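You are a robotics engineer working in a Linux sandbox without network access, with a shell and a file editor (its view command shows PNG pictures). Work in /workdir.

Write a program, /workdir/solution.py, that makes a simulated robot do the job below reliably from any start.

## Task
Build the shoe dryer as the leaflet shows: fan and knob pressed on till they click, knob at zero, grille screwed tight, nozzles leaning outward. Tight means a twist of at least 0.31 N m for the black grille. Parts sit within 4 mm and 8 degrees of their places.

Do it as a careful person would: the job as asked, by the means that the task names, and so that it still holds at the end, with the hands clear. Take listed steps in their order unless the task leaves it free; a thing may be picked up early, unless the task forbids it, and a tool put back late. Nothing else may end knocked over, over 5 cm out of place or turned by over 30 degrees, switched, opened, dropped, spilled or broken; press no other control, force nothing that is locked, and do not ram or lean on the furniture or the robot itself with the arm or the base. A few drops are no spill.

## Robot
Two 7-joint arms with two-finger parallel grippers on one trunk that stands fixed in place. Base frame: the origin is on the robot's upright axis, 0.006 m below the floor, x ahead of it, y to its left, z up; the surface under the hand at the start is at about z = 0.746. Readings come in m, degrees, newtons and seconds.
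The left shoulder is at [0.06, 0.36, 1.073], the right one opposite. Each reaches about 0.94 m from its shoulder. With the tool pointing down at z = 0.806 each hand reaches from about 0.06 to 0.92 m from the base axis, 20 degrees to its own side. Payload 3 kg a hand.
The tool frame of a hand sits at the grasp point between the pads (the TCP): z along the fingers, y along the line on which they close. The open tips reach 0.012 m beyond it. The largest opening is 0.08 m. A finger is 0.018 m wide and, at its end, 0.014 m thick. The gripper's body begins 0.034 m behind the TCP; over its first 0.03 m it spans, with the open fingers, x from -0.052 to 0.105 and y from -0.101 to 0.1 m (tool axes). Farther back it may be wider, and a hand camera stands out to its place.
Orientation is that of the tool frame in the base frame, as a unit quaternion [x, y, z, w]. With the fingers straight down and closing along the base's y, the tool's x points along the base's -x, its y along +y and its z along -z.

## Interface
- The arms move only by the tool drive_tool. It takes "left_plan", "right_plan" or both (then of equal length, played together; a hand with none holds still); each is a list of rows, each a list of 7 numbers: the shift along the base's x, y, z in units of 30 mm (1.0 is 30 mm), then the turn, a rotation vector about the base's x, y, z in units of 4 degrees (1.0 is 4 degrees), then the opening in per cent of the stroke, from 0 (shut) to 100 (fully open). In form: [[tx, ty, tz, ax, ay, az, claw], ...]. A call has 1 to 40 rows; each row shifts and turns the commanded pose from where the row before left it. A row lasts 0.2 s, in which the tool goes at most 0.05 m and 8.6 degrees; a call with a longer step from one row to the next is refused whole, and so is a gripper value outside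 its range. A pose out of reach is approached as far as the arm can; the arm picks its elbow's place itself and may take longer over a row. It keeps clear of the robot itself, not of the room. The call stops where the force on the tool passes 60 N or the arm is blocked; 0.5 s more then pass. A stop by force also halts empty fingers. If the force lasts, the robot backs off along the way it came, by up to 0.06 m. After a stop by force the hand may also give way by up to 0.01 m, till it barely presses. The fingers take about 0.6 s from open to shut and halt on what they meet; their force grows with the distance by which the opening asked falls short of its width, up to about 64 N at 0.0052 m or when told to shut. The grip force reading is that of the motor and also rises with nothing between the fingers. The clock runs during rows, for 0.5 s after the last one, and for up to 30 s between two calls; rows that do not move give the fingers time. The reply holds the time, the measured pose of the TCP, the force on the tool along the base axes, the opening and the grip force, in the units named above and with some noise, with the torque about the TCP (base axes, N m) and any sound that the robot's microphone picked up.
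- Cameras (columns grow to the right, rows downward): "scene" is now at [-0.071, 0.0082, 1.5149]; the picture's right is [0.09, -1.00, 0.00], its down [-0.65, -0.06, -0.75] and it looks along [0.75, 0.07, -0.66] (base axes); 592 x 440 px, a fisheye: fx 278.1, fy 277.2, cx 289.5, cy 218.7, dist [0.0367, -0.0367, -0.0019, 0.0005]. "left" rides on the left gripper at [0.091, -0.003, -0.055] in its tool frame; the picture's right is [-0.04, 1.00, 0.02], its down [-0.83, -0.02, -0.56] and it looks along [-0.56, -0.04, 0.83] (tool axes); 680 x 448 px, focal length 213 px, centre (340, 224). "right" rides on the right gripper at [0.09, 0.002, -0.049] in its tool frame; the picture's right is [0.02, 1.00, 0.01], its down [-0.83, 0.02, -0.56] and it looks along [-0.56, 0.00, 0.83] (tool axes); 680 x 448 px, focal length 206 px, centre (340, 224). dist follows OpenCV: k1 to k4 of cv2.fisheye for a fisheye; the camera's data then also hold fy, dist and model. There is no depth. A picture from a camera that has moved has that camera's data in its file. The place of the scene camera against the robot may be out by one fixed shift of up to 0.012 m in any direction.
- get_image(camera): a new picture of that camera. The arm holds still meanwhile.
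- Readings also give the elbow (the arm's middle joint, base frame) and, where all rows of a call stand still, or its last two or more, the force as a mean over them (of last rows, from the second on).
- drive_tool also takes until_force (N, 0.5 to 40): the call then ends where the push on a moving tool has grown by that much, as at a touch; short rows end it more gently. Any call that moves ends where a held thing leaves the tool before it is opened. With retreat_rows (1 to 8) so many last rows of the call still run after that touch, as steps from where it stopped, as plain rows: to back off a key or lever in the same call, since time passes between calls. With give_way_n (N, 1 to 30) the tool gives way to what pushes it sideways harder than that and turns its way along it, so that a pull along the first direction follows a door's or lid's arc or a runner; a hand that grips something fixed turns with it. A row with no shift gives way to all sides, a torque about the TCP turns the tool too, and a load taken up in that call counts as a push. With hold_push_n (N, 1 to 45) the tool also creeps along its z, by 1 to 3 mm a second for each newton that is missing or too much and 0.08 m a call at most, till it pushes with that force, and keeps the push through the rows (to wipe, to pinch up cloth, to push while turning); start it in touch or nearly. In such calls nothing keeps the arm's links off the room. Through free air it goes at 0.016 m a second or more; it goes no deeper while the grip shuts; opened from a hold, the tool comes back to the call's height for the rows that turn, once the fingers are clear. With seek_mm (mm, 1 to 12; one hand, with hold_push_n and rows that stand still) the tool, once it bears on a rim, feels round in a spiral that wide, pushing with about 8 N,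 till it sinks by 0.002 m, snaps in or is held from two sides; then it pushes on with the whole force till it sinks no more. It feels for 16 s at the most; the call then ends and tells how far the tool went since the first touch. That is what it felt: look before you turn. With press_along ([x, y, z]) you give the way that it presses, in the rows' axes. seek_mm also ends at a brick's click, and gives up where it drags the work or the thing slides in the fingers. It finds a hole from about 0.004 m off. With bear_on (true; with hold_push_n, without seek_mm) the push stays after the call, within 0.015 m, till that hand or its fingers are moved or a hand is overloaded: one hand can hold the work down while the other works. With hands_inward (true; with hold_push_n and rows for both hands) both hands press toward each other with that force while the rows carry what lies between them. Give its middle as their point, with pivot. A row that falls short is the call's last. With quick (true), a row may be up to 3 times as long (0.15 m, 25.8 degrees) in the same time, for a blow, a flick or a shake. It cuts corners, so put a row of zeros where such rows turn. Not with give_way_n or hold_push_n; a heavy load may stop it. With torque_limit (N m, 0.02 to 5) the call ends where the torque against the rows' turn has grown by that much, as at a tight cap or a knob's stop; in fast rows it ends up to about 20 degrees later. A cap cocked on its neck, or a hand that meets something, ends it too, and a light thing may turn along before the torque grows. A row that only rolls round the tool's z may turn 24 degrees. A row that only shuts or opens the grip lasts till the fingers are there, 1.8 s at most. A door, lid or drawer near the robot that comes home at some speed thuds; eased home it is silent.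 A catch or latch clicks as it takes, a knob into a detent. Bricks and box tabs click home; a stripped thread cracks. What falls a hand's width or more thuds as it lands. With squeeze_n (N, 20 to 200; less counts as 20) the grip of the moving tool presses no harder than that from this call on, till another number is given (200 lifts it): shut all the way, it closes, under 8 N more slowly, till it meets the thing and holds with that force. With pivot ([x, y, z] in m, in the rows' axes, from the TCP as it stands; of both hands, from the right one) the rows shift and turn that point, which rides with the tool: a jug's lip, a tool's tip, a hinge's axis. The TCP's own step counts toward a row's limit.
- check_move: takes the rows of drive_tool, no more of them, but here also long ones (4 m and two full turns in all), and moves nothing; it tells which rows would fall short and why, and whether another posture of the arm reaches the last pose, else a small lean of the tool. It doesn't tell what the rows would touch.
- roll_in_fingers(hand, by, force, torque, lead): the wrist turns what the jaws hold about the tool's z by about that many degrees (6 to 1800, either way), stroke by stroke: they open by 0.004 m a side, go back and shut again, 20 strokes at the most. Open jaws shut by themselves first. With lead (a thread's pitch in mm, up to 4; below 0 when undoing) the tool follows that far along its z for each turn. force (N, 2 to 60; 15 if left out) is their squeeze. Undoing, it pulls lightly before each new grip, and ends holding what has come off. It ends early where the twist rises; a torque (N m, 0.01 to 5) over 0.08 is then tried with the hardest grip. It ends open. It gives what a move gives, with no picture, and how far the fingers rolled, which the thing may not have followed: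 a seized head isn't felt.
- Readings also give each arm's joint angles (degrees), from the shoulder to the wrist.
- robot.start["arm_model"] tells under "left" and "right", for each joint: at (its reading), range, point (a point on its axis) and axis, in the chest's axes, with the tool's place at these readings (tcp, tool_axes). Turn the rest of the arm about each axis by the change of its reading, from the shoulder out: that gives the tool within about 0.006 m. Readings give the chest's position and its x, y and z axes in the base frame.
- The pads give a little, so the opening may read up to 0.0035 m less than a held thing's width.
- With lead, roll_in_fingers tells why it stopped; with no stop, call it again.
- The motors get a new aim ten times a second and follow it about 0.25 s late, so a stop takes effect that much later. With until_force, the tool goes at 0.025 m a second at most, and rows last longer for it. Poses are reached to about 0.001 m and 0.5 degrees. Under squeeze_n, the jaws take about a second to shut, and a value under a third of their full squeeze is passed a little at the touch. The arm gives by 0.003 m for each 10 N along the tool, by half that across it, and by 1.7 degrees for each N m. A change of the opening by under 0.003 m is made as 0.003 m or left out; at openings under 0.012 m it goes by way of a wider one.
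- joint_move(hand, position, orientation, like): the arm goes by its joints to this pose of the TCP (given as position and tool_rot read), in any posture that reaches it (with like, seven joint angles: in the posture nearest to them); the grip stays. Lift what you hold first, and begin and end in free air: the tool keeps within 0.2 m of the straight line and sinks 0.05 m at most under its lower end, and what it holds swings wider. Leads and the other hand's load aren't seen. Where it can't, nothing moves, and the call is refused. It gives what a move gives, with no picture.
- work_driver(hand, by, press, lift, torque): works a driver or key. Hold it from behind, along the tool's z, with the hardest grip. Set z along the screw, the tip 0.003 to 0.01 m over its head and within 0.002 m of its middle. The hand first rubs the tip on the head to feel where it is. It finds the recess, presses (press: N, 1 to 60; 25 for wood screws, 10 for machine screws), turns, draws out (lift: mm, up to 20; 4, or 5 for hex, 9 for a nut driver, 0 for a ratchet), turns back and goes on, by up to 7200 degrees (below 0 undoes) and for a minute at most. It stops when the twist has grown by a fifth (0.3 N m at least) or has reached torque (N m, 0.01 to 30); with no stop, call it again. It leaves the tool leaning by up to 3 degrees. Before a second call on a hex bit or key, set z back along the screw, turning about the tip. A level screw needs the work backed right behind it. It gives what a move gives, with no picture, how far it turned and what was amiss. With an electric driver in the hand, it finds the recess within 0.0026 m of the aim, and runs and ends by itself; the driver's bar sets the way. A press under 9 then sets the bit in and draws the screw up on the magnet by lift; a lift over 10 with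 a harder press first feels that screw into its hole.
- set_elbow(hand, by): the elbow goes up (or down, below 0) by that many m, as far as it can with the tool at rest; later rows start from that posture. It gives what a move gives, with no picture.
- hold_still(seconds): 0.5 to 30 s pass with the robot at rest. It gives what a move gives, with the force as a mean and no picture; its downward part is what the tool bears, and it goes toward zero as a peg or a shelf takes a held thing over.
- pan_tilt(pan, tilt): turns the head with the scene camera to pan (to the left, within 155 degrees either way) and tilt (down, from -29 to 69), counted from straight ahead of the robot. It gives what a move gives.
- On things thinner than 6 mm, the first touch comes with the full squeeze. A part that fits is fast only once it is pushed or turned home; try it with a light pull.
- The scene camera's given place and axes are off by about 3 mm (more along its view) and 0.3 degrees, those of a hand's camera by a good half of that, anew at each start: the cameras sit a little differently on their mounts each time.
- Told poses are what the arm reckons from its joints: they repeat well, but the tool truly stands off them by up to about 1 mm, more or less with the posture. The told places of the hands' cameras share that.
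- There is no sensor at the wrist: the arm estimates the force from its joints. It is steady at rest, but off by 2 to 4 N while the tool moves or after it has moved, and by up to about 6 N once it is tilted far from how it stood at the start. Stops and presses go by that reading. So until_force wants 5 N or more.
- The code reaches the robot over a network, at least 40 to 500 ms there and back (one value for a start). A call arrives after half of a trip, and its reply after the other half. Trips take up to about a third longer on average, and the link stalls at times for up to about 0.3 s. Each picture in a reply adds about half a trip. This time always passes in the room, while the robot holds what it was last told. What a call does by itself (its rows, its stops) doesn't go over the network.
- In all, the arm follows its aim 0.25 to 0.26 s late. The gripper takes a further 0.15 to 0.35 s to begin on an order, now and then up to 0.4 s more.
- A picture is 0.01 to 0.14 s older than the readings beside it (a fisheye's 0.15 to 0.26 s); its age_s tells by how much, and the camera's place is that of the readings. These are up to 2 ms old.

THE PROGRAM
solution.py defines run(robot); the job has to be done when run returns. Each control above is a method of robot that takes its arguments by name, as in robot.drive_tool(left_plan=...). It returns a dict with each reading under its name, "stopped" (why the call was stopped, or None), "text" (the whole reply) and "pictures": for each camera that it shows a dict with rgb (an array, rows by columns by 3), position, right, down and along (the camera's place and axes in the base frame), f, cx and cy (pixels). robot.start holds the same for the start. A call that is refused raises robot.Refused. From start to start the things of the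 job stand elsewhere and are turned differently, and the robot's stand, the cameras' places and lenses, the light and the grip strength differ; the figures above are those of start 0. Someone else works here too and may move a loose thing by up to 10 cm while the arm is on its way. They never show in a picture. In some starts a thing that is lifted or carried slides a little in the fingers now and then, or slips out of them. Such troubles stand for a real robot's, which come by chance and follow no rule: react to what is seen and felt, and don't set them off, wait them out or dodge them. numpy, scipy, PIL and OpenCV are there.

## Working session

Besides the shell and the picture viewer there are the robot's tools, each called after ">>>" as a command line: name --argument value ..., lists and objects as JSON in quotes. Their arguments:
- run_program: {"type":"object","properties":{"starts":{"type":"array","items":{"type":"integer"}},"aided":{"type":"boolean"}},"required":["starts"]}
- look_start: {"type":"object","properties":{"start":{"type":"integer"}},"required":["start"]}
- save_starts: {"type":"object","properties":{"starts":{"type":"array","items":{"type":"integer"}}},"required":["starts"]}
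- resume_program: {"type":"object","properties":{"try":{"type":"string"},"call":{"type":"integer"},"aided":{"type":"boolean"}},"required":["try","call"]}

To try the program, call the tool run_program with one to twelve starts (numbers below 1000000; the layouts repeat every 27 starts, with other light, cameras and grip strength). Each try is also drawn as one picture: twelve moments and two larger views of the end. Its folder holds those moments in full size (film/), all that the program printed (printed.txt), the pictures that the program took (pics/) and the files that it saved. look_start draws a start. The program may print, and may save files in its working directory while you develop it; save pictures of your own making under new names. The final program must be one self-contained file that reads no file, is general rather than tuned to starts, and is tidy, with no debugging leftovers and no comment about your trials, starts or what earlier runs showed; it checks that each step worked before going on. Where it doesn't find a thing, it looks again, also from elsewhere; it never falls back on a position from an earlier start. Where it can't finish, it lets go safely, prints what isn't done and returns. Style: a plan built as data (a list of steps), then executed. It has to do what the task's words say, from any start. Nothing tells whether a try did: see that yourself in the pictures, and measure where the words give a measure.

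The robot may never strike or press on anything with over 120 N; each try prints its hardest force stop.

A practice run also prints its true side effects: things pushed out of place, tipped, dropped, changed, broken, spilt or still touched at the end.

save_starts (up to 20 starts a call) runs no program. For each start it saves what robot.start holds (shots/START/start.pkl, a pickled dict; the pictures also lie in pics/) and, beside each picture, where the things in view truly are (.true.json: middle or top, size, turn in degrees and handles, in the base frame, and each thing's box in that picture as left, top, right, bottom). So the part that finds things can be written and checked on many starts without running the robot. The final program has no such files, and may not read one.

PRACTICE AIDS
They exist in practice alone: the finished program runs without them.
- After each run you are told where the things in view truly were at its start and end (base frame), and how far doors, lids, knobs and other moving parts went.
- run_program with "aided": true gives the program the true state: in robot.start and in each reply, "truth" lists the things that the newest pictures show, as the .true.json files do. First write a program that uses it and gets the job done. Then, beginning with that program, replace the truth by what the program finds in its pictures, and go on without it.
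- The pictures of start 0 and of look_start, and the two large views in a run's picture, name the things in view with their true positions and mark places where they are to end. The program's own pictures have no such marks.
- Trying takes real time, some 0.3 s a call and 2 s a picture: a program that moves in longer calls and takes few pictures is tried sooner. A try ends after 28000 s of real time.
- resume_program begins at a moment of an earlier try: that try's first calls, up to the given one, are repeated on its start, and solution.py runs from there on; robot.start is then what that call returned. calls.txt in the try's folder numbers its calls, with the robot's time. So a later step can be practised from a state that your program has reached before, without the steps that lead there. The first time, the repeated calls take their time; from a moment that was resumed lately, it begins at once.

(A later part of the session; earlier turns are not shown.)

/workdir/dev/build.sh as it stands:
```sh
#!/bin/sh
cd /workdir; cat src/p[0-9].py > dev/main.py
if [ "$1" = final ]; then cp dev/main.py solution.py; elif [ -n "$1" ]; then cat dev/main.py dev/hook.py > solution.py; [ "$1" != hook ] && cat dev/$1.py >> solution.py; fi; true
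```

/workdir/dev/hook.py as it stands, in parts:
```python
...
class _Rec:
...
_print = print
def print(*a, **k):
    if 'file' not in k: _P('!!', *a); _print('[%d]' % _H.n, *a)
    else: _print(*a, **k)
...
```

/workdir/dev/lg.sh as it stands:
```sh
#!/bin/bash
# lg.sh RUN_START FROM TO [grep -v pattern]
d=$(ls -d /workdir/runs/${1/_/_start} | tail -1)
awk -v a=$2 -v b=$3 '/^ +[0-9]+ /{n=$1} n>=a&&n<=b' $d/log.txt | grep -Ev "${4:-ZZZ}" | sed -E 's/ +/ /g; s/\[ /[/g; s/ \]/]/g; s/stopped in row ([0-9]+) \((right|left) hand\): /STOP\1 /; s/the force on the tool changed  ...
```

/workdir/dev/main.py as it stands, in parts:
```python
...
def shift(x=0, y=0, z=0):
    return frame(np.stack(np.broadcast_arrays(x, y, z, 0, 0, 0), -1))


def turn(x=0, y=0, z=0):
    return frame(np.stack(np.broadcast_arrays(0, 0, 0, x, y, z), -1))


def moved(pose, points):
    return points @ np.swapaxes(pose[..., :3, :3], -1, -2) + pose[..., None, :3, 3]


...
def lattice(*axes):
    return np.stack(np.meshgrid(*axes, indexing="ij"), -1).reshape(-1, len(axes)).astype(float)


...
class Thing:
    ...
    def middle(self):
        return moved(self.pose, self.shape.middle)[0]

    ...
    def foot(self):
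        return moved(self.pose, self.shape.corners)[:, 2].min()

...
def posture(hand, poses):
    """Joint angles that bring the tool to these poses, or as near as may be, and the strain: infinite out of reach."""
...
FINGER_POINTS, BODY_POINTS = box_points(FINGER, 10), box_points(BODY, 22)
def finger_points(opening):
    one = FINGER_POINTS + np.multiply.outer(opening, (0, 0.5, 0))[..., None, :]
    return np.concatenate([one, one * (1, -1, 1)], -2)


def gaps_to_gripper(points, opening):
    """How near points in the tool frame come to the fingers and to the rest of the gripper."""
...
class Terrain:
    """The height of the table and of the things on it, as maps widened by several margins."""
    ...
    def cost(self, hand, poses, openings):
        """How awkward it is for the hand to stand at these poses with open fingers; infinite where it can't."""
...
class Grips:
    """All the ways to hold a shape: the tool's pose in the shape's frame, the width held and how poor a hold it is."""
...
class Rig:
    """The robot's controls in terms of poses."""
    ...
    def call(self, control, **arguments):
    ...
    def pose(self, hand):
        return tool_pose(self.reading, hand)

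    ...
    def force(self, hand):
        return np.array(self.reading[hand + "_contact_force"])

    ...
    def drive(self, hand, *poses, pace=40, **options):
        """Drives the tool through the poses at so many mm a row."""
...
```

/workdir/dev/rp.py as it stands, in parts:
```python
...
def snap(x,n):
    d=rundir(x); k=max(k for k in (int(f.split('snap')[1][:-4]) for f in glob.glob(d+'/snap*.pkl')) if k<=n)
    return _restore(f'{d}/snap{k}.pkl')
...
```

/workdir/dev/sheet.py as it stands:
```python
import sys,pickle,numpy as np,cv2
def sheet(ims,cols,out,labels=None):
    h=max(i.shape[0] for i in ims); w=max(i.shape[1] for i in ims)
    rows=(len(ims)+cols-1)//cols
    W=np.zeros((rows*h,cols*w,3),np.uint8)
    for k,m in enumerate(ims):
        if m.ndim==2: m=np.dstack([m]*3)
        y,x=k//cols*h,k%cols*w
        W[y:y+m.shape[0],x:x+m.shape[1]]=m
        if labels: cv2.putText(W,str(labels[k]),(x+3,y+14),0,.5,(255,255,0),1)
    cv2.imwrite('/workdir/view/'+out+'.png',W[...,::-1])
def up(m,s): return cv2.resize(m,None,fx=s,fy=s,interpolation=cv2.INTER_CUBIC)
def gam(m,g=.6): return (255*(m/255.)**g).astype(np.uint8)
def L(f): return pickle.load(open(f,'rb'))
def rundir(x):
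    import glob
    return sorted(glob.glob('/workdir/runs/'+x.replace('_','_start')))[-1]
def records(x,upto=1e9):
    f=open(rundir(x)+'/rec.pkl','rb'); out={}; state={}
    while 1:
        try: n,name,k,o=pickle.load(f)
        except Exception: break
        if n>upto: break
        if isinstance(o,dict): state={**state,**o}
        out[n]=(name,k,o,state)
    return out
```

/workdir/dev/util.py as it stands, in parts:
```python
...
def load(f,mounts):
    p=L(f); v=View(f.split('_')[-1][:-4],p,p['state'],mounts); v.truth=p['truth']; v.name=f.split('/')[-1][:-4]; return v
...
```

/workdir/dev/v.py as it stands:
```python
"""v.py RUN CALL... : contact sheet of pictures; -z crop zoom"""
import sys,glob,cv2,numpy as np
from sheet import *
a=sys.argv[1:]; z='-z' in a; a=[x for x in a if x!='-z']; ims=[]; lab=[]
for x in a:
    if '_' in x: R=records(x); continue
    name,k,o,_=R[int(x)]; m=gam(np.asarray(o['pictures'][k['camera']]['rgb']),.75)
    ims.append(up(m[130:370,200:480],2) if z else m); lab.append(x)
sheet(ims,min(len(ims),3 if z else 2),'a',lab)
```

```bash
cd /workdir/dev && W=250 ./lg.sh 023_23 36 46; echo; W=200 ./lg.sh 023_10 508 542 "short [-0-9]"
```

```text
 36 t47 L travel/reach/drive 1 [0. 0.1 -5.4] -> [340.1 309.9 1089.8] F [-0.5 1.2 -0.8] Tz 0.1 w80.0 E67
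 37 t49 L look_at/park/straighten joint 1 [0 0 0] hand=left position=[0.34, 0.31, 1.09] orientation=[0.0, 1.0, 0.0, 6.123233995736766e-17] like=[-10.124671655397805, -51.17291889290331, 0.0, 158.90809755007945, 0.0, 72.26482134282386, -10.12467165539
 38 t50 R fly/travel/drive 4 [98.7 65.9 63.9] -> [438.8 -243.5 1154.1] F [-1.2 -2.8 -1.5] Tz 0.02 w80.0 E29
 39 t52 R fly/travel/drive 4 [101.6 107.9 9.6] -> [540.8 -135.8 1163.6] F [-1. -2.8 0.1] Tz -0.01 w80.0 E7
 40 t53 R fly/travel/drive 4 [65.8 133.2 -42.] -> [606.3 -3.4 1121.8] F [-0.1 -3.4 -0.7] Tz 0.12 w80.0 E28
 41 t55 R fly/travel/drive 4 [11.1 123.1 -82.5] -> [617.4 120.1 1039.] F [-1.8 -2.6 -0.2] Tz 0.09 w80.0 E25
 42 t57 R fly/travel/drive 5 [-42.3 95.1 -87.] -> [574.8 215.3 951.8] F [-1. -3.1 -1.4] Tz 0.0 w80.0 E6
 43 t58 R travel/reach/drive 2 [1.9 2.9 -32.7] -> [575.8 215.9 941.5] F [-0.6 -2. -1.7] Tz 0.01 w80.0 E7 right hand out of reach, approached as far as the arm can: row 1 (row 1: the arm would meet the other arm; short by 0.006 m and 0.
!! fan: the right arm stopped: out of reach
== STEP fan 1 call 43 t 57.7 cpu 2
 44 t59 L survey/overview/drive 1 [0.2 0.1 10.1] -> [340.1 310.2 1089.9] F [-0.6 0.1 -2.1] Tz 0.17 w80.0 E56 left hand out of reach, approached as far as the arm can: row 1 (row 1: the arm would meet the other arm; short by 0.01 m and 0.0 
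 45 t60 R survey/overview/drive 4 [-0.1 0. 158.5] -> [574.8 215.1 972.9] F [-1.7 -1.4 -1.] Tz -0.01 w80.0 E23 right hand out of reach, approached as far as the arm can: row 1 (row 1: joint 7 at its end (1 is at the shoulder); short by 0.009
 46 t61 L fly/travel/drive 3 [65.4 -33.7 27.1] -> [343.7 308.2 1092.5] F [0.5 1.9 -2.3] Tz 0.06 w80.0 E57 left hand out of reach, approached as far as the arm can: row 1 (row 1: the arm would meet the other arm; short by 0.02 m and 1.0 
!! fan: the left arm stopped: out of reach
== STEP fan 2 call 46 t 60.6 cpu 2

 508 img right gauge/watch/look
 follow base 0.58 [-0. 0. -0. -0. -0. -0.] err [0.6 -0.1 2.] yaw -0 tilt 0.1/0 
 follow short duct 0.38 [-0. 0. -0.3 -0.2 0.1 -0.1] err [0.5 -0.7 -0.2] yaw -0 tilt 0.2/0 
 gauge -0.3
== STEP first low nozzle 0 call 508 t 693.5 cpu 50
 ROUTE nozzle [725.8 282.5 803.8] pick left g14 lean10 insert left g14 lean10
 509 t695 R fly/travel/drive 1 [-0.4 -0.1 22.7] -> [623.6 1. 932.8] F [2.2 0.3 0.2] Tz -0.07 w45.0 E12
 510 t697 R fly/travel/drive 4 [-35. -88.4 83.3] -> [589.9 -87.8 1016.2] F [2.2 -0.8 -0.2] Tz 0.07 w45.0 E5
 511 t699 R fly/travel/drive 4 [-72.3 -93.7 66.1] -> [516.8 -181.7 1082.5] F [1.8 -0.5 0.4] Tz 0.04 w45.0 E2
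 512 t701 R fly/travel/drive 4 [-92. -77.6 21.6] -> [424.9 -259.3 1104.3] F [3.4 -0.4 0.5] Tz -0.1 w45.0 E2
 513 t702 R fly/travel/drive 3 [-84.8 -50.9 -11.4] -> [340.3 -309.9 1092.4] F [4.4 -0.3 -0.6] Tz 0.1 w45.0 E10
 514 t704 R travel/reach/drive 1 [-0.1 -0. -2.8] -> [339.5 -309.8 1090.2] F [3.4 0.5 1.] Tz -0.03 w45.0 E10
 515 t705 R approach/park/straighten joint 1 [0 0 0] hand=right position=[0.34, -0.31, 1.09] orientation=[0.0, 1.0, 0.0, 6.123233995736766e-17] like=[10.124671655397805, -51.17291889290331, 0.0, 158.9
 516 t707 L approach/travel/drive 3 [92.2 -18.6 11.5] -> [431.7 291.6 1101.6] F [-0.1 1. -1.] Tz 0.11 w52.1 E21
 517 t709 L approach/travel/drive 3 [110.6 -15.4 -25.1] -> [542.5 276.7 1077.2] F [0.7 1.3 -0.4] Tz 0.03 w52.1 E2
 518 t711 L approach/travel/drive 4 [103.3 -7.3 -69.3] -> [646.2 269.4 1009.1] F [0.1 -0.1 -0.1] Tz 0.25 w52.1 E2
 519 t712 L approach/travel/drive 4 [79.5 1.9 -110.8] -> [725.9 271. 896.6] F [0.7 -0.2 -0.6] Tz 0.08 w52.1 E11
 520 t714 L travel/reach/drive 1 [-0. 0.1 -11.1] -> [725.6 271. 884.7] F [1.8 -0.1 0.] Tz 0.2 w52.1 E12
 521 t715 L travel/reach/drive 1 [0.1 0.3 2.] -> [725.6 271. 887.1] F [0.9 0.4 -0.4] Tz 0.1 w52.1 E12
 522 img left approach/watch/look
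 follow nozzle 0.67 [0.6 0.9 -0.3 0. 0. -0.4] err [-0.7 1.5 1.5] yaw 0 tilt 0.0/0 
 523 t716 L approach/reach/drive 1 [0.5 1. -17.4] -> [726.5 271.8 870.1] F [0.6 1. 1.2] Tz 0.18 w52.1 E14
 524 t719 L approach/lower/drive 9 [-0.1 0.1 -43.9] until_force=6 -> [726.2 272. 825.8] F [1.1 0.8 2.] Tz 0.11 w52.1 E16
 525 img left approach/watch/look
 follow nozzle 0.65 [-0.1 -0.5 -0.1 -0. 0.1 0.1] err [-0.7 1. 1.4] yaw 0 tilt 0.1/0 
 526 t721 L take_hold/close_on/grip 1 [0. 0. 0.] -> [726.5 271.9 825.3] F [1.8 0.8 -0.4] Tz 0.03 w42.0 E16
 527 img left pick/watch/look
 held nozzle 0.64 0.67 [0.3 0.4 0.1 0.1 0. -0.2] err [-0.2 1.2 1.2] yaw 0 tilt 0.2/0
 528 t722 L pick/reach/drive 3 [0.2 -0.2 15.7] -> [726.2 271. 841.2] F [1.6 0.8 -6.4] Tz 0.03 w42.0 E15
 529 img left pick/watch/look
 held nozzle 0.61 0.65 [0.4 0.1 0.2 0. 0. 0.1] err [-0.3 0.6 0.8] yaw 1 tilt 0.2/0
 GROUND FOLLOWS
 530 t724 L pick/lower/drive 4 [0.1 0.2 -16.] until_force=10 -> [726.8 272.3 825.4] F [1.3 0.6 -3.2] Tz 0.16 w42.0 E15
 531 t726 R pick/pull_off/grip 1 [0. 0. 0.] -> [340.3 -309.7 1090.3] F [2. 0.5 0.9] Tz 0.07 w0.0 E1
 532 t729 L pick/reach/drive 4 [-0.1 -0.1 21.] -> [727.2 272.1 845.6] F [1.4 1.7 -6.2] Tz 0.02 w42.0 E15
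 533 img left pick/watch/look
 held nozzle 0.61 0.66 [-0.7 -0.6 -0.2 0. -0.1 0.] err [0. 1.1 0.6] yaw 0 tilt 0.3/1
 GROUND FOLLOWS
 534 t731 L pick/lower/drive 5 [-0.2 -0.1 -20.8] until_force=10 -> [727.1 272.3 825.9] F [3. -0.7 0.3] Tz 0.2 w42.0 E15
 535 t732 R pick/pull_off/grip 1 [0. 0. 0.] -> [340.3 -309.7 1090.3] F [2.2 0. 0.8] Tz 0.08 w0.0 E1
 536 t735 L pick/reach/drive 5 [-0.1 -0.1 25.9] -> [726.9 272.2 850.4] F [1. 1.2 -5.9] Tz 0.12 w42.0 E15
 537 img left pick/watch/look
 held nozzle 0.64 0.67 [-0.4 0.3 -0.1 0. -0. -0.1] err [0.1 0.8 0.5] yaw 1 tilt 0.3/1
 GROUND FOLLOWS
 538 t737 L pick/lower/drive 6 [-0.1 -0.1 -25.8] until_force=10 -> [726.7 271.9 826.2] F [0.5 0.9 1.6] Tz 0.2 w42.0 E16
 539 t738 R pick/pull_off/grip 1 [0. 0. 0.] -> [340.2 -309.7 1090.3] F [2.2 0. 0.7] Tz 0.08 w0.0 E1
 540 t740 L pick/lower/drive 1 [-0. 0. -0.2] until_force=10 -> [726.7 272. 826.3] F [1.2 1.7 2.2] Tz 0.2 w42.0 E17
 541 t741 L release/lift_off/grip 1 [0. 0. 0.] -> [726.5 272.3 825.5] F [0.3 0.7 0.2] Tz 0.09 w52.1 E17
 542 t743 L release/lift_off/drive 6 [-0. 0.3 61.8] -> [726.4 272.5 886.4] F [1.4 0.9 -0.4] Tz -0.02 w52.1 E17
!! first low nozzle: the part does not come off its peg
== STEP first low nozzle 1 call 542 t 743.1 cpu 55
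```

```bash
cd /workdir/dev && ls; cat > x2.py <<'E'

def run(robot):
    rig = Rig(_Rec(robot)); h='left'; rig.asked[h]=0
    def st(tag):
        o=rig.call('get_image',camera='scene'); T=o['truth']; o2=rig.call('get_image',camera=h); T=T+o2['truth']
        n=min((x for x in T if 'teal' in x['name']),key=lambda x:norm(np.array(x['centre'][:2])*1000-(727,282))); b=[x for x in T if 'nozzle board' in x['name']]
        _print(tag, rig.pose(h)[:3,3], rig.force(h), rig.reading[h+'_torque'], n['foot_top_z'], n['tilt'], n['yaw'], b and (b[0]['centre'],b[0]['tilt'],b[0]['yaw']))
    s=rig.pose(h); foot=shift(726.5,282.5,756)
    def at(z=0,**k): return shift(z=z)@foot@turn(**k)@inv(foot)@s
    st('start')
    for name,a in (('x',4),('y',4),('x',9),('y',9)):
        for k in range(2):
            for sg in (1,-1):
                rig.drive(h, at(3+2*k,**{name:sg*a/2}), at(3+2*k,**{name:sg*a}), pace=2)
                if k: st(f'{name}{sg*a}')
        rig.drive(h, at(16), pace=5); st('lift'); rig.drive(h, at(2), pace=5)
E
./build.sh x2
```

```text
am21.py
base9.pkl
build.sh
cam.py
col.pkl
col.py
det.py
e1.py
ed.py
ev.py
exp0.py
fitbase.py
fitlib.py
fitnoz.py
fitparts.py
hook.py
kin.py
leaf.py
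lg.sh
lib0.py
main.py
rp.py
sheet.py
t1.py
t10.py
t11.py
t2.py
t3.py
t4.py
t5.py
t6.py
t7.py
t8.py
t9.py
truths.py
util.py
v.py
x1.py
```

>>> resume_program --try "023_start10" --call 527 --aided true

```text
start 10: the program ran to its end; ended at 774 s after 50 calls; force stops 0; side effects: dryer nozzle3 is still touched; picture: runs/024_start10/film.png
truly, at the start (base frame, m): shoe dryer base middle [0.702, 0.073, 0.784], turned -89.0 degrees; short black duct middle [0.739, -0.191, 0.791], turned 92.0 degrees; teal nozzle middle [0.809, 0.446, 0.802], turned -3.0 degrees; short black duct middle [0.772, -0.256, 0.791], turned -69.0 degrees; teal nozzle middle [0.694, 0.418, 0.802], turned -155.0 degrees; long white duct middle [0.83, -0.211, 0.819], turned 77.0 degrees; teal nozzle middle [0.804, 0.28, 0.802], turned -91.0 degrees; long white duct middle [0.744, -0.121, 0.811], turned -133.0 degrees; teal nozzle middle [0.727, 0.282, 0.802], turned -91.0 degrees; yellow charcoal cartridge middle [0.756, -0.325, 0.777], turned -20.0 degrees; yellow charcoal cartridge middle [0.609, -0.31, 0.777], turned -88.0 degrees; blue filter middle [0.533, 0.426, 0.761], turned -146.0 degrees; white fan wheel middle [0.633, -0.208, 0.766], turned -88.0 degrees; black grille middle [0.596, 0.295, 0.77], turned 152.0 degrees; orange timer knob middle [0.606, 0.387, 0.762], turned -24.0 degrees; nozzle board middle [0.681, 0.339, 0.756], turned -91.0 degrees
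truly, at the end (base frame, m): shoe dryer base middle [0.697, 0.078, 0.784], turned -92.0 degrees; short black duct middle [0.63, 0.161, 0.839], turned 88.0 degrees; teal nozzle middle [0.764, -0.016, 0.96], turned -92.0 degrees; short black duct middle [0.624, 0.002, 0.839], turned -92.0 degrees; teal nozzle middle [0.77, 0.167, 0.96], turned 89.0 degrees; long white duct middle [0.764, -0.004, 0.867], turned 88.0 degrees; teal nozzle middle [0.804, 0.281, 0.802], turned -91.0 degrees; long white duct middle [0.77, 0.155, 0.867], turned -91.0 degrees; teal nozzle middle [0.727, 0.282, 0.806], turned -91.0 degrees; yellow charcoal cartridge middle [0.694, -0.001, 0.794], turned 137.0 degrees; yellow charcoal cartridge middle [0.701, 0.157, 0.794], turned -176.0 degrees; blue filter middle [0.698, 0.078, 0.809], turned 164.0 degrees; black grille middle [0.697, 0.078, 0.818], turned -180.0 degrees; orange timer knob middle [0.621, 0.081, 0.81], turned -90.0 degrees; nozzle board middle [0.682, 0.339, 0.756], turned -91.0 degrees; shoe dryer leaflet middle [0.982, 0.306, 0.879], turned -88.0 degrees
start [726.5 271.9 825.1] [ 1.9  0.9 -0.4] [-0.16, 0.21, 0.02] [0.755, 0.85] 0 -91.0 ([0.681, 0.339, 0.756], 0, -91.0)
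x4 [726.5 266.6 828.6] [ 2.8  2.8 -3.3] [-0.75, 0.36, 0.02] [0.758, 0.854] 0 -91.0 ([0.681, 0.334, 0.759], 1, -91.0)
x-4 [726.3 276.6 830.8] [ 2.  -0.7 -1.4] [0.29, -0.01, 0.04] [0.759, 0.856] 2 -91.0 ([0.681, 0.341, 0.76], 1, -91.0)
lift [726.3 271.9 841.5] [ 1.5  1.8 -4.9] [-0.56, 0.04, 0.06] [0.771, 0.866] 0 -91.0 ([0.681, 0.339, 0.771], 2, -91.0)
y4 [730.9 272.5 830.5] [ 0.4  0.2 -3.4] [-0.2, -0.22, 0.16] [0.758, 0.856] 4 -91.0 ([0.681, 0.339, 0.761], 1, -91.0)
y-4 [722.  272.5 830.9] [ 2.2  0.7 -4. ] [-0.14, 0.29, 0.18] [0.759, 0.857] 3 -91.0 ([0.68, 0.339, 0.76], 1, -91.0)
lift [726.3 271.5 841. ] [ 0.8  1.3 -7.1] [-0.5, -0.17, -0.03] [0.77, 0.866] 1 -91.0 ([0.681, 0.337, 0.769], 2, -91.0)
x9 [726.6 260.6 827.3] [ 1.5  3.1 -3. ] [-0.59, 0.3, 0.03] [0.756, 0.852] 1 -91.0 ([0.682, 0.329, 0.756], 0, -91.0)
x-9 [726.5 282.6 831.6] [ 2.  -1.8 -1. ] [0.43, -0.11, 0.12] [0.759, 0.857] 3 -91.0 ([0.681, 0.346, 0.758], 1, -91.0)
lift [726.3 272.2 840.2] [ 1.1  0.6 -4.5] [-0.28, -0.05, -0.06] [0.769, 0.867] 2 -90.0 ([0.681, 0.341, 0.77], 3, -90.0)
y9 [737.3 271.5 829.1] [ 0.8  1.3 -1. ] [-0.24, -0.38, 0.23] [0.756, 0.856] 9 -90.0 ([0.682, 0.338, 0.758], 0, -90.0)
y-9 [715.2 272.5 829.9] [ 3.1  0.4 -2.4] [-0.05, 0.54, 0.09] [0.756, 0.857] 8 -91.0 ([0.679, 0.339, 0.757], 0, -91.0)
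lift [725.6 271.7 840.9] [ 0.6 -0.1 -6.1] [-0.31, -0.13, 0.04] [0.769, 0.865] 1 -91.0 ([0.68, 0.338, 0.771], 4, -91.0)
```

```bash
cd /workdir/dev && grep -h SURVEY ../runs/02[13]_start*/log.txt | cut -c1-35 | tr '\n' ' '; python3 - <<'E'
s=open('x2.py').read()
s=s[:s.index("    for name,a in")]+'''    for z in (3,6,9,12,15,16):
        rig.drive(h, at(z,y=4), at(z,y=8), at(z), at(z+1.5,y=-4), at(z+1.5,y=-8), at(z+1.5), pace=3); st(z)
    rig.drive(h, at(22), pace=5); st('lift')
'''
open('x2.py','w').write(s)
E
./build.sh x2
```

```text
  SURVEY scale 0.9775 table 745.9 [   SURVEY scale 0.9231 table 738.7 [   SURVEY scale 0.9241 table 746.9 [   SURVEY scale 0.9566 table 742.8 [   SURVEY scale 0.9309 table 737.1 [   SURVEY scale 0.9283 table 742.5 [   SURVEY scale 0.9499 table 734.7 [   SURVEY scale 0.9706 table 749.3 [   SURVEY scale 0.9611 table 733.8 [   SURVEY scale 0.9937 table 740.5 [   SURVEY scale 0.9526 table 749.2 [   SURVEY scale 0.9484 table 749.5 [   SURVEY scale 0.9239 table 746.7 [   SURVEY scale 0.9685 table 745.4 [   SURVEY scale 0.9282 table 742.6 [   SURVEY scale 0.9603 table 733.6 [ 
```

>>> resume_program --try "023_start10" --call 527 --aided true

```text
start 10: the program ran to its end; ended at 749 s after 23 calls; force stops 0; side effects: dryer nozzle3 is still touched; picture: runs/025_start10/film.png
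truly, at the start (base frame, m): shoe dryer base middle [0.702, 0.073, 0.784], turned -89.0 degrees; short black duct middle [0.739, -0.191, 0.791], turned 92.0 degrees; teal nozzle middle [0.809, 0.446, 0.802], turned -3.0 degrees; short black duct middle [0.772, -0.256, 0.791], turned -69.0 degrees; teal nozzle middle [0.694, 0.418, 0.802], turned -155.0 degrees; long white duct middle [0.83, -0.211, 0.819], turned 77.0 degrees; teal nozzle middle [0.804, 0.28, 0.802], turned -91.0 degrees; long white duct middle [0.744, -0.121, 0.811], turned -133.0 degrees; teal nozzle middle [0.727, 0.282, 0.802], turned -91.0 degrees; yellow charcoal cartridge middle [0.756, -0.325, 0.777], turned -20.0 degrees; yellow charcoal cartridge middle [0.609, -0.31, 0.777], turned -88.0 degrees; blue filter middle [0.533, 0.426, 0.761], turned -146.0 degrees; white fan wheel middle [0.633, -0.208, 0.766], turned -88.0 degrees; black grille middle [0.596, 0.295, 0.77], turned 152.0 degrees; orange timer knob middle [0.606, 0.387, 0.762], turned -24.0 degrees; nozzle board middle [0.681, 0.339, 0.756], turned -91.0 degrees
truly, at the end (base frame, m): shoe dryer base middle [0.697, 0.078, 0.784], turned -92.0 degrees; short black duct middle [0.63, 0.161, 0.839], turned 88.0 degrees; teal nozzle middle [0.764, -0.016, 0.96], turned -92.0 degrees; short black duct middle [0.624, 0.002, 0.839], turned -92.0 degrees; teal nozzle middle [0.77, 0.167, 0.96], turned 89.0 degrees; long white duct middle [0.764, -0.004, 0.867], turned 88.0 degrees; teal nozzle middle [0.803, 0.28, 0.826], turned -91.0 degrees; long white duct middle [0.77, 0.155, 0.867], turned -91.0 degrees; teal nozzle middle [0.728, 0.281, 0.825], turned -91.0 degrees; yellow charcoal cartridge middle [0.694, -0.001, 0.794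], turned 137.0 degrees; yellow charcoal cartridge middle [0.701, 0.157, 0.794], turned -176.0 degrees; blue filter middle [0.698, 0.078, 0.809], turned 164.0 degrees; black grille middle [0.697, 0.078, 0.818], turned -180.0 degrees; orange timer knob middle [0.621, 0.081, 0.81], turned -90.0 degrees; nozzle board middle [0.682, 0.335, 0.771], turned -91.0 degrees; shoe dryer leaflet middle [0.982, 0.306, 0.879], turned -88.0 degrees
start [726.6 271.9 825.4] [ 1.9  0.9 -0.4] [-0.16, 0.21, 0.02] [0.755, 0.85] 0 -91.0 ([0.681, 0.339, 0.756], 0, -91.0)
3 [725.6 272.  828.2] [ 0.6  0.8 -4.1] [-0.19, -0.16, 0.08] [0.758, 0.853] 1 -91.0 ([0.681, 0.338, 0.758], 1, -91.0)
6 [726.8 272.3 834.8] [-0.1  2.6 -5.1] [-0.63, -0.23, 0.05] [0.763, 0.859] 1 -91.0 ([0.681, 0.338, 0.765], 1, -91.0)
9 [727.2 271.2 835.9] [ 1.7  1.1 -6. ] [-0.47, 0.07, 0.09] [0.765, 0.861] 1 -91.0 ([0.682, 0.337, 0.764], 1, -91.0)
12 [727.1 271.8 838.4] [ 1.5  1.3 -5.1] [-0.49, -0.01, 0.03] [0.767, 0.864] 1 -91.0 ([0.682, 0.337, 0.766], 2, -91.0)
15 [726.7 271.4 841.8] [-0.1  1.1 -5.8] [-0.46, -0.14, 0.06] [0.769, 0.866] 2 -91.0 ([0.681, 0.337, 0.767], 2, -91.0)
16 [727.1 272.2 843.4] [ 0.4  0.1 -5. ] [-0.22, -0.02, 0.21] [0.771, 0.869] 2 -91.0 ([0.682, 0.336, 0.768], 3, -91.0)
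lift [727.3 271.7 847.3] [ 1.8  0.2 -6.1] [-0.28, 0.0, 0.04] [0.775, 0.873] 2 -91.0 ([0.682, 0.335, 0.771], 4, -91.0)
```

```bash
cd /workdir/dev && python3 - <<'E'
import json,glob
for s in (0,27,54,1,28,55,2,29,3,30,4,31):
    for f in glob.glob(f'/workdir/shots/{s}/pics/*scene*.true.json'):
        t=json.load(open(f)); t=t if isinstance(t,list) else t.get('things',t)
        print(s,[(x['size'],x['centre']) for x in t if 'base' in x['name']],end=' | ')
s=open('x2.py').read()
s=s[:s.index("    for z in")]+'''    for a in (8,14,19,24,28):
        rig.drive(h, at(17*np.sin(np.radians(a))+1.5,y=a), pace=2); st(a)
    rig.drive(h, at(22,y=28), pace=5); st('lift')
    rig.drive(h, at(22), pace=5); st('lift')
'''
open('x2.py','w').write(s)
E
./build.sh x2; python3 v.py 023_10 522 529
```

```text
0 [([0.234, 0.215, 0.08], [0.605, 0.126, 0.786])] | 27 [([0.234, 0.215, 0.08], [0.605, 0.126, 0.786])] | 54 [([0.234, 0.215, 0.08], [0.605, 0.126, 0.786])] | 1 [([0.222, 0.203, 0.076], [0.712, 0.096, 0.776])] | 28 [([0.222, 0.203, 0.076], [0.712, 0.096, 0.776])] | 55 [([0.222, 0.203, 0.076], [0.712, 0.096, 0.776])] | 2 [([0.223, 0.204, 0.076], [0.743, 0.02, 0.781])] | 29 [([0.223, 0.204, 0.076], [0.743, 0.021, 0.781])] | 3 [([0.226, 0.207, 0.077], [0.67, 0.129, 0.776])] | 30 [([0.226, 0.207, 0.077], [0.67, 0.129, 0.776])] | 4 [([0.23, 0.211, 0.079], [0.749, -0.088, 0.773])] | 31 [([0.23, 0.211, 0.079], [0.75, -0.088, 0.773])] | 
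```

>>> resume_program --try "023_start10" --call 527 --aided true

```text
start 10: the program ran to its end; ended at 738 s after 23 calls; force stops 1, the hardest at 68 N; side effects: dryer nozzle3 is still touched; dryer nozzle2 does not stay where it was left; picture: runs/026_start10/film.png
truly, at the start (base frame, m): shoe dryer base middle [0.702, 0.073, 0.784], turned -89.0 degrees; short black duct middle [0.739, -0.191, 0.791], turned 92.0 degrees; teal nozzle middle [0.809, 0.446, 0.802], turned -3.0 degrees; short black duct middle [0.772, -0.256, 0.791], turned -69.0 degrees; teal nozzle middle [0.694, 0.418, 0.802], turned -155.0 degrees; long white duct middle [0.83, -0.211, 0.819], turned 77.0 degrees; teal nozzle middle [0.804, 0.28, 0.802], turned -91.0 degrees; long white duct middle [0.744, -0.121, 0.811], turned -133.0 degrees; teal nozzle middle [0.727, 0.282, 0.802], turned -91.0 degrees; yellow charcoal cartridge middle [0.756, -0.325, 0.777], turned -20.0 degrees; yellow charcoal cartridge middle [0.609, -0.31, 0.777], turned -88.0 degrees; blue filter middle [0.533, 0.426, 0.761], turned -146.0 degrees; white fan wheel middle [0.633, -0.208, 0.766], turned -88.0 degrees; black grille middle [0.596, 0.295, 0.77], turned 152.0 degrees; orange timer knob middle [0.606, 0.387, 0.762], turned -24.0 degrees; nozzle board middle [0.681, 0.339, 0.756], turned -91.0 degrees
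truly, at the end (base frame, m): shoe dryer base middle [0.697, 0.078, 0.784], turned -92.0 degrees; short black duct middle [0.63, 0.161, 0.839], turned 88.0 degrees; teal nozzle middle [0.764, -0.016, 0.96], turned -92.0 degrees; short black duct middle [0.624, 0.002, 0.839], turned -92.0 degrees; teal nozzle middle [0.77, 0.167, 0.96], turned 89.0 degrees; long white duct middle [0.764, -0.004, 0.867], turned 88.0 degrees; teal nozzle middle [0.789, 0.28, 0.817], turned -91.0 degrees; long white duct middle [0.77, 0.155, 0.867], turned -91.0 degrees; teal nozzle middle [0.714, 0.282, 0.818], turned -91.0 degrees; yellow charcoal cartridge middle [0.694, -0.001, 0.794], turned 137.0 degrees; yellow charcoal cartridge middle [0.701, 0.157, 0.794], turned -176.0 degrees; blue filter middle [0.698, 0.078, 0.809], turned 164.0 degrees; black grille middle [0.697, 0.078, 0.818], turned -180.0 degrees; orange timer knob middle [0.621, 0.081, 0.81], turned -90.0 degrees; nozzle board middle [0.667, 0.338, 0.764], turned -91.0 degrees; shoe dryer leaflet middle [0.982, 0.306, 0.879], turned -88.0 degrees
start [726.6 271.9 825.4] [ 1.9  0.9 -0.4] [-0.16, 0.21, 0.02] [0.755, 0.85] 0 -91.0 ([0.681, 0.339, 0.756], 0, -91.0)
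8 [736.4 271.5 830.1] [-1.5  1.2  1.8] [-0.31, -0.79, 0.2] [0.757, 0.857] 7 -91.0 ([0.683, 0.338, 0.762], 2, -91.0)
14 [744.2 271.5 832.4] [-0.9 -1.8  8.9] [-0.09, -1.23, 0.04] [0.758, 0.861] 13 -91.0 ([0.684, 0.338, 0.765], 3, -91.0)
19 [751.5 272.2 836.7] [-9.9 -2.2 22.5] [-0.17, -1.67, 0.26] [0.762, 0.867] 18 -91.0 ([0.685, 0.339, 0.773], 6, -91.0)
24 [763.3 272.2 839.7] [-14.1   2.4  42.5] [-0.34, -2.73, 0.4] [0.766, 0.871] 22 -91.0 ([0.694, 0.339, 0.779], 8, -91.0)
28 [771.  273.  840.6] [1.5 1.2 1.2] [-0.54, -0.65, -0.01] [0.767, 0.872] 22 -91.0 ([0.7, 0.34, 0.78], 9, -91.0)
lift [768.  271.3 844.9] [ 8.2 -0.5  9.4] [-0.33, -1.59, 0.16] [0.771, 0.877] 26 -90.0 ([0.693, 0.337, 0.788], 12, -91.0)
lift [715.2 272.3 840.9] [ 3.   1.  -3.3] [-0.23, 0.31, 0.08] [0.768, 0.867] 4 -91.0 ([0.666, 0.339, 0.764], 3, -91.0)
```

View /workdir/view/a.png

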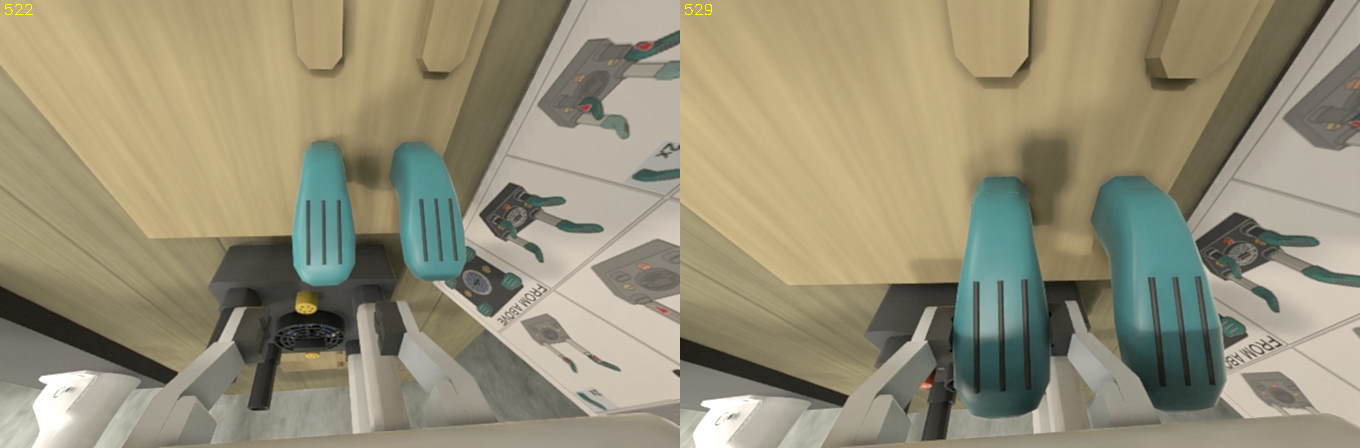

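```bash
cd /workdir/dev && python3 - <<'E'
s=open('x2.py').read()
s=s[:s.index("    for a in (8")]+'''    rig.drive(h, at(16), pace=6); st('up')
    for a in (2,2,3.5,3.5):
        rig.drive(h, *[at(16,y=a),at(16,y=-a)]*8, at(16), pace=a*1.25); st(a)
'''
open('x2.py','w').write(s)
E
./build.sh x2
```

```text
(no output)
```

>>> resume_program --try "023_start10" --call 527 --aided true

```text
start 10: the program ran to its end; ended at 754 s after 17 calls; force stops 0; side effects: dryer nozzle3 is still touched; picture: runs/027_start10/film.png
truly, at the start (base frame, m): shoe dryer base middle [0.702, 0.073, 0.784], turned -89.0 degrees; short black duct middle [0.739, -0.191, 0.791], turned 92.0 degrees; teal nozzle middle [0.809, 0.446, 0.802], turned -3.0 degrees; short black duct middle [0.772, -0.256, 0.791], turned -69.0 degrees; teal nozzle middle [0.694, 0.418, 0.802], turned -155.0 degrees; long white duct middle [0.83, -0.211, 0.819], turned 77.0 degrees; teal nozzle middle [0.804, 0.28, 0.802], turned -91.0 degrees; long white duct middle [0.744, -0.121, 0.811], turned -133.0 degrees; teal nozzle middle [0.727, 0.282, 0.802], turned -91.0 degrees; yellow charcoal cartridge middle [0.756, -0.325, 0.777], turned -20.0 degrees; yellow charcoal cartridge middle [0.609, -0.31, 0.777], turned -88.0 degrees; blue filter middle [0.533, 0.426, 0.761], turned -146.0 degrees; white fan wheel middle [0.633, -0.208, 0.766], turned -88.0 degrees; black grille middle [0.596, 0.295, 0.77], turned 152.0 degrees; orange timer knob middle [0.606, 0.387, 0.762], turned -24.0 degrees; nozzle board middle [0.681, 0.339, 0.756], turned -91.0 degrees
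truly, at the end (base frame, m): shoe dryer base middle [0.697, 0.078, 0.784], turned -92.0 degrees; short black duct middle [0.63, 0.161, 0.839], turned 88.0 degrees; teal nozzle middle [0.764, -0.016, 0.96], turned -92.0 degrees; short black duct middle [0.624, 0.002, 0.839], turned -92.0 degrees; teal nozzle middle [0.77, 0.167, 0.96], turned 89.0 degrees; long white duct middle [0.764, -0.004, 0.867], turned 88.0 degrees; teal nozzle middle [0.803, 0.28, 0.816], turned -91.0 degrees; long white duct middle [0.77, 0.155, 0.867], turned -91.0 degrees; teal nozzle middle [0.727, 0.281, 0.818], turned -91.0 degrees; yellow charcoal cartridge middle [0.694, -0.001, 0.794], turned 137.0 degrees; yellow charcoal cartridge middle [0.701, 0.157, 0.794], turned -176.0 degrees; blue filter middle [0.698, 0.078, 0.809], turned 164.0 degrees; black grille middle [0.697, 0.078, 0.818], turned -180.0 degrees; orange timer knob middle [0.621, 0.081, 0.81], turned -90.0 degrees; nozzle board middle [0.68, 0.335, 0.766], turned -91.0 degrees; shoe dryer leaflet middle [0.982, 0.306, 0.879], turned -88.0 degrees
start [726.6 271.9 825.4] [ 1.9  0.9 -0.4] [-0.16, 0.21, 0.02] [0.755, 0.85] 0 -91.0 ([0.681, 0.339, 0.756], 0, -91.0)
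up [726.3 272.5 841.2] [ 2.6  1.6 -4.6] [-0.44, 0.01, 0.07] [0.77, 0.866] 1 -91.0 ([0.681, 0.338, 0.77], 2, -91.0)
2 [726.4 271.5 841.5] [ 0.5  0.9 -5. ] [-0.44, -0.05, 0.06] [0.77, 0.867] 1 -91.0 ([0.681, 0.337, 0.768], 3, -91.0)
2 [726.1 272.  841.9] [ 0.6  0.4 -6.3] [-0.27, 0.01, 0.1] [0.77, 0.867] 2 -91.0 ([0.681, 0.336, 0.767], 3, -91.0)
3.5 [726.8 272.2 840.8] [ 1.4  1.9 -5.1] [-0.3, 0.06, -0.01] [0.769, 0.867] 2 -91.0 ([0.682, 0.336, 0.766], 3, -91.0)
3.5 [726.4 272.  841.2] [ 0.8  0.6 -4.7] [-0.29, -0.01, -0.04] [0.768, 0.867] 3 -91.0 ([0.68, 0.335, 0.765], 3, -91.0)
```

```bash
cd /workdir/dev && python3 - <<'E'
s=open('x2.py').read()
s=s[:s.index("    for a in (2")]+'''    for a in (8,8,8,8,8):
        rig.drive(h, *[at(16,y=a),at(16,y=-a)]*5, at(16), pace=8); st(a)
'''
open('x2.py','w').write(s)
E
./build.sh x2
```

```text
(no output)
```

>>> resume_program --try "023_start10" --call 527 --aided true

```text
start 10: the program ran to its end; ended at 755 s after 20 calls; force stops 0; side effects: dryer nozzle3 is still touched; picture: runs/028_start10/film.png
truly, at the start (base frame, m): shoe dryer base middle [0.702, 0.073, 0.784], turned -89.0 degrees; short black duct middle [0.739, -0.191, 0.791], turned 92.0 degrees; teal nozzle middle [0.809, 0.446, 0.802], turned -3.0 degrees; short black duct middle [0.772, -0.256, 0.791], turned -69.0 degrees; teal nozzle middle [0.694, 0.418, 0.802], turned -155.0 degrees; long white duct middle [0.83, -0.211, 0.819], turned 77.0 degrees; teal nozzle middle [0.804, 0.28, 0.802], turned -91.0 degrees; long white duct middle [0.744, -0.121, 0.811], turned -133.0 degrees; teal nozzle middle [0.727, 0.282, 0.802], turned -91.0 degrees; yellow charcoal cartridge middle [0.756, -0.325, 0.777], turned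 -20.0 degrees; yellow charcoal cartridge middle [0.609, -0.31, 0.777], turned -88.0 degrees; blue filter middle [0.533, 0.426, 0.761], turned -146.0 degrees; white fan wheel middle [0.633, -0.208, 0.766], turned -88.0 degrees; black grille middle [0.596, 0.295, 0.77], turned 152.0 degrees; orange timer knob middle [0.606, 0.387, 0.762], turned -24.0 degrees; nozzle board middle [0.681, 0.339, 0.756], turned -91.0 degrees
truly, at the end (base frame, m): shoe dryer base middle [0.697, 0.078, 0.784], turned -92.0 degrees; short black duct middle [0.63, 0.161, 0.839], turned 88.0 degrees; teal nozzle middle [0.764, -0.016, 0.96], turned -92.0 degrees; short black duct middle [0.624, 0.002, 0.839], turned -92.0 degrees; teal nozzle middle [0.77, 0.167, 0.96], turned 89.0 degrees; long white duct middle [0.764, -0.004, 0.867], turned 88.0 degrees; teal nozzle middle [0.803, 0.278, 0.815], turned -91.0 degrees; long white duct middle [0.77, 0.155, 0.867], turned -91.0 degrees; teal nozzle middle [0.727, 0.28, 0.818], turned -91.0 degrees; yellow charcoal cartridge middle [0.694, -0.001, 0.794], turned 137.0 degrees; yellow charcoal cartridge middle [0.701, 0.157, 0.794], turned -176.0 degrees; blue filter middle [0.698, 0.078, 0.809], turned 164.0 degrees; black grille middle [0.697, 0.078, 0.818], turned -180.0 degrees; orange timer knob middle [0.621, 0.081, 0.81], turned -90.0 degrees; nozzle board middle [0.68, 0.332, 0.765], turned -91.0 degrees; shoe dryer leaflet middle [0.982, 0.306, 0.879], turned -88.0 degrees
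start [726.6 271.9 825.4] [ 1.9  0.9 -0.4] [-0.16, 0.21, 0.02] [0.755, 0.85] 0 -91.0 ([0.681, 0.339, 0.756], 0, -91.0)
up [726.4 272.5 841.2] [ 2.7  1.6 -4.7] [-0.41, 0.01, 0.06] [0.77, 0.866] 1 -91.0 ([0.681, 0.338, 0.77], 2, -91.0)
8 [726.  272.  840.9] [-0.6  1.7 -5.1] [-0.48, -0.33, 0.14] [0.768, 0.867] 3 -91.0 ([0.681, 0.335, 0.768], 3, -91.0)
8 [726.1 272.  841.4] [ 1.   1.9 -6.2] [-0.59, -0.17, -0.01] [0.768, 0.867] 4 -91.0 ([0.681, 0.334, 0.767], 4, -91.0)
8 [725.9 271.7 840.6] [ 0.8  0.9 -5.3] [-0.38, -0.11, 0.08] [0.767, 0.868] 5 -91.0 ([0.681, 0.333, 0.766], 4, -91.0)
8 [725.9 271.  841.5] [ 0.6  1.2 -4.5] [-0.4, -0.16, 0.05] [0.767, 0.868] 5 -91.0 ([0.681, 0.333, 0.766], 3, -91.0)
8 [726.1 272.1 841.2] [ 0.4 -0.1 -5. ] [-0.27, -0.17, 0.2] [0.767, 0.868] 5 -91.0 ([0.681, 0.333, 0.765], 3, -91.0)
```

```bash
cd /workdir/dev && ./build.sh; cat > t12.py <<'E'
from rp import *
R=records('023_10',530); job=snap('023_10',508); sc=job.scene
for near in ((727,282),(804,280)):
  part=min(sc.loose,key=lambda t:norm(t.middle[:2]-near))
  tool=part.pose@Grips(part.shape).poses[14]; into=inv(tool); points=np.concatenate([finger_points(0.0), BODY_POINTS])
  for label,seated in (('all',sc.seated),('long only',{k:v for k,v in sc.seated.items() if 'short' not in k and 'nozzle' not in k}),('low',{k:v for k,v in sc.seated.items() if 'duct' not in k and 'nozzle' not in k})):
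    terrain=Terrain([sc.base,sc.leaflet,*sc.loose,*seated.values()],part.foot,(),sc.home)
    turns=lattice(range(0,360,20),range(-75,76,15),(-20,0,20)); T=turn(z=turns[:,0])@turn(y=180+turns[:,1])@turn(x=turns[:,2])
    print(near,label)
    for y in range(230,400,30):
        row=[]
        for x in range(570,800,25):
            tools=shift(x,y,part.foot+19)@T; c=terrain.cost('right',tools,np.zeros(len(tools))); ok=np.isfinite(c)
            n=0
            if ok.any(): n=(np.min(gaps_to_gripper(moved(into@tools[ok],points),42),0)>14).sum()
            row.append('%3d/%-3d'%(n,np.isfinite(posture('right',tools)[1]).sum()))
        print(y,*row)
E
python3 - < t12.py
```

```text
(727, 282) all
230   4/214   0/205   0/160   0/136   0/104   0/73    0/16    0/0     0/0     0/0  
260   6/175   0/146   0/119   0/95    0/60    0/6     0/0     0/0     0/0     0/0  
290   4/133   0/114   0/86    0/49    0/0     0/0     0/0     0/0     0/0     0/0  
320   4/103   0/67    0/37    0/0     0/0     0/0     0/0     0/0     0/0     0/0  
350   1/53    0/0     0/0     0/0     0/0     0/0     0/0     0/0     0/0     0/0  
380   0/0     0/0     0/0     0/0     0/0     0/0     0/0     0/0     0/0     0/0  
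(727, 282) long only
230  11/214   2/205   0/160   0/136   0/104   0/73    0/16    0/0     0/0     0/0  
260   8/175   0/146   0/119   0/95    0/60    0/6     0/0     0/0     0/0     0/0  
290   4/133   0/114   0/86    0/49    0/0     0/0     0/0     0/0     0/0     0/0  
320   4/103   0/67    0/37    0/0     0/0     0/0     0/0     0/0     0/0     0/0  
350   1/53    0/0     0/0     0/0     0/0     0/0     0/0     0/0     0/0     0/0  
380   0/0     0/0     0/0     0/0     0/0     0/0     0/0     0/0     0/0     0/0  
(727, 282) low
230  11/214   2/205   0/160   0/136   0/104   0/73    0/16    0/0     0/0     0/0  
260   8/175   0/146   0/119   0/95    0/60    0/6     0/0     0/0     0/0     0/0  
290   4/133   0/114   0/86    0/49    0/0     0/0     0/0     0/0     0/0     0/0  
320   4/103   0/67    0/37    0/0     0/0     0/0     0/0     0/0     0/0     0/0  
350   1/53    0/0     0/0     0/0     0/0     0/0     0/0     0/0     0/0     0/0  
380   0/0     0/0     0/0     0/0     0/0     0/0     0/0     0/0     0/0     0/0  
(804, 280) all
230  30/214  11/201   2/160   0/134   0/104   0/73    0/14    0/0     0/0     0/0  
260  36/175  16/146   2/119   0/95    0/60    0/6     0/0     0/0     0/0     0/0  
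290  36/133  18/114   3/86    0/49    0/0     0/0     0/0     0/0     0/0     0/0  
320  35/103  14/67    1/37    0/0     0/0     0/0     0/0     0/0     0/0     0/0  
350  10/53    1/2     0/0     0/0     0/0     0/0     0/0     0/0     0/0     0/0  
380   0/0     0/0     0/0     0/0     0/0     0/0     0/0     0/0     0/0     0/0  
(804, 280) long only
230  48/214  28/201   3/160   0/134   0/104   0/73    0/14    0/0     0/0     0/0  
260  39/175  23/146   5/119   0/95    0/60    0/6     0/0     0/0     0/0     0/0  
290  37/133  19/114   4/86    0/49    0/0     0/0     0/0     0/0     0/0     0/0  
320  36/103  14/67    1/37    0/0     0/0     0/0     0/0     0/0     0/0     0/0  
350  10/53    1/2     0/0     0/0     0/0     0/0     0/0     0/0     0/0     0/0  
380   0/0     0/0     0/0     0/0     0/0     0/0     0/0     0/0     0/0     0/0  
(804, 280) low
230  48/214  28/201   3/160   0/134   0/104   0/73    0/14    0/0     0/0     0/0  
260  39/175  23/146   5/119   0/95    0/60    0/6     0/0     0/0     0/0     0/0  
290  37/133  19/114   4/86    0/49    0/0     0/0     0/0     0/0     0/0     0/0  
320  36/103  14/67    1/37    0/0     0/0     0/0     0/0     0/0     0/0     0/0  
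350  10/53    1/2     0/0     0/0     0/0     0/0     0/0     0/0     0/0     0/0  
380   0/0     0/0     0/0     0/0     0/0     0/0     0/0     0/0     0/0     0/0  
```

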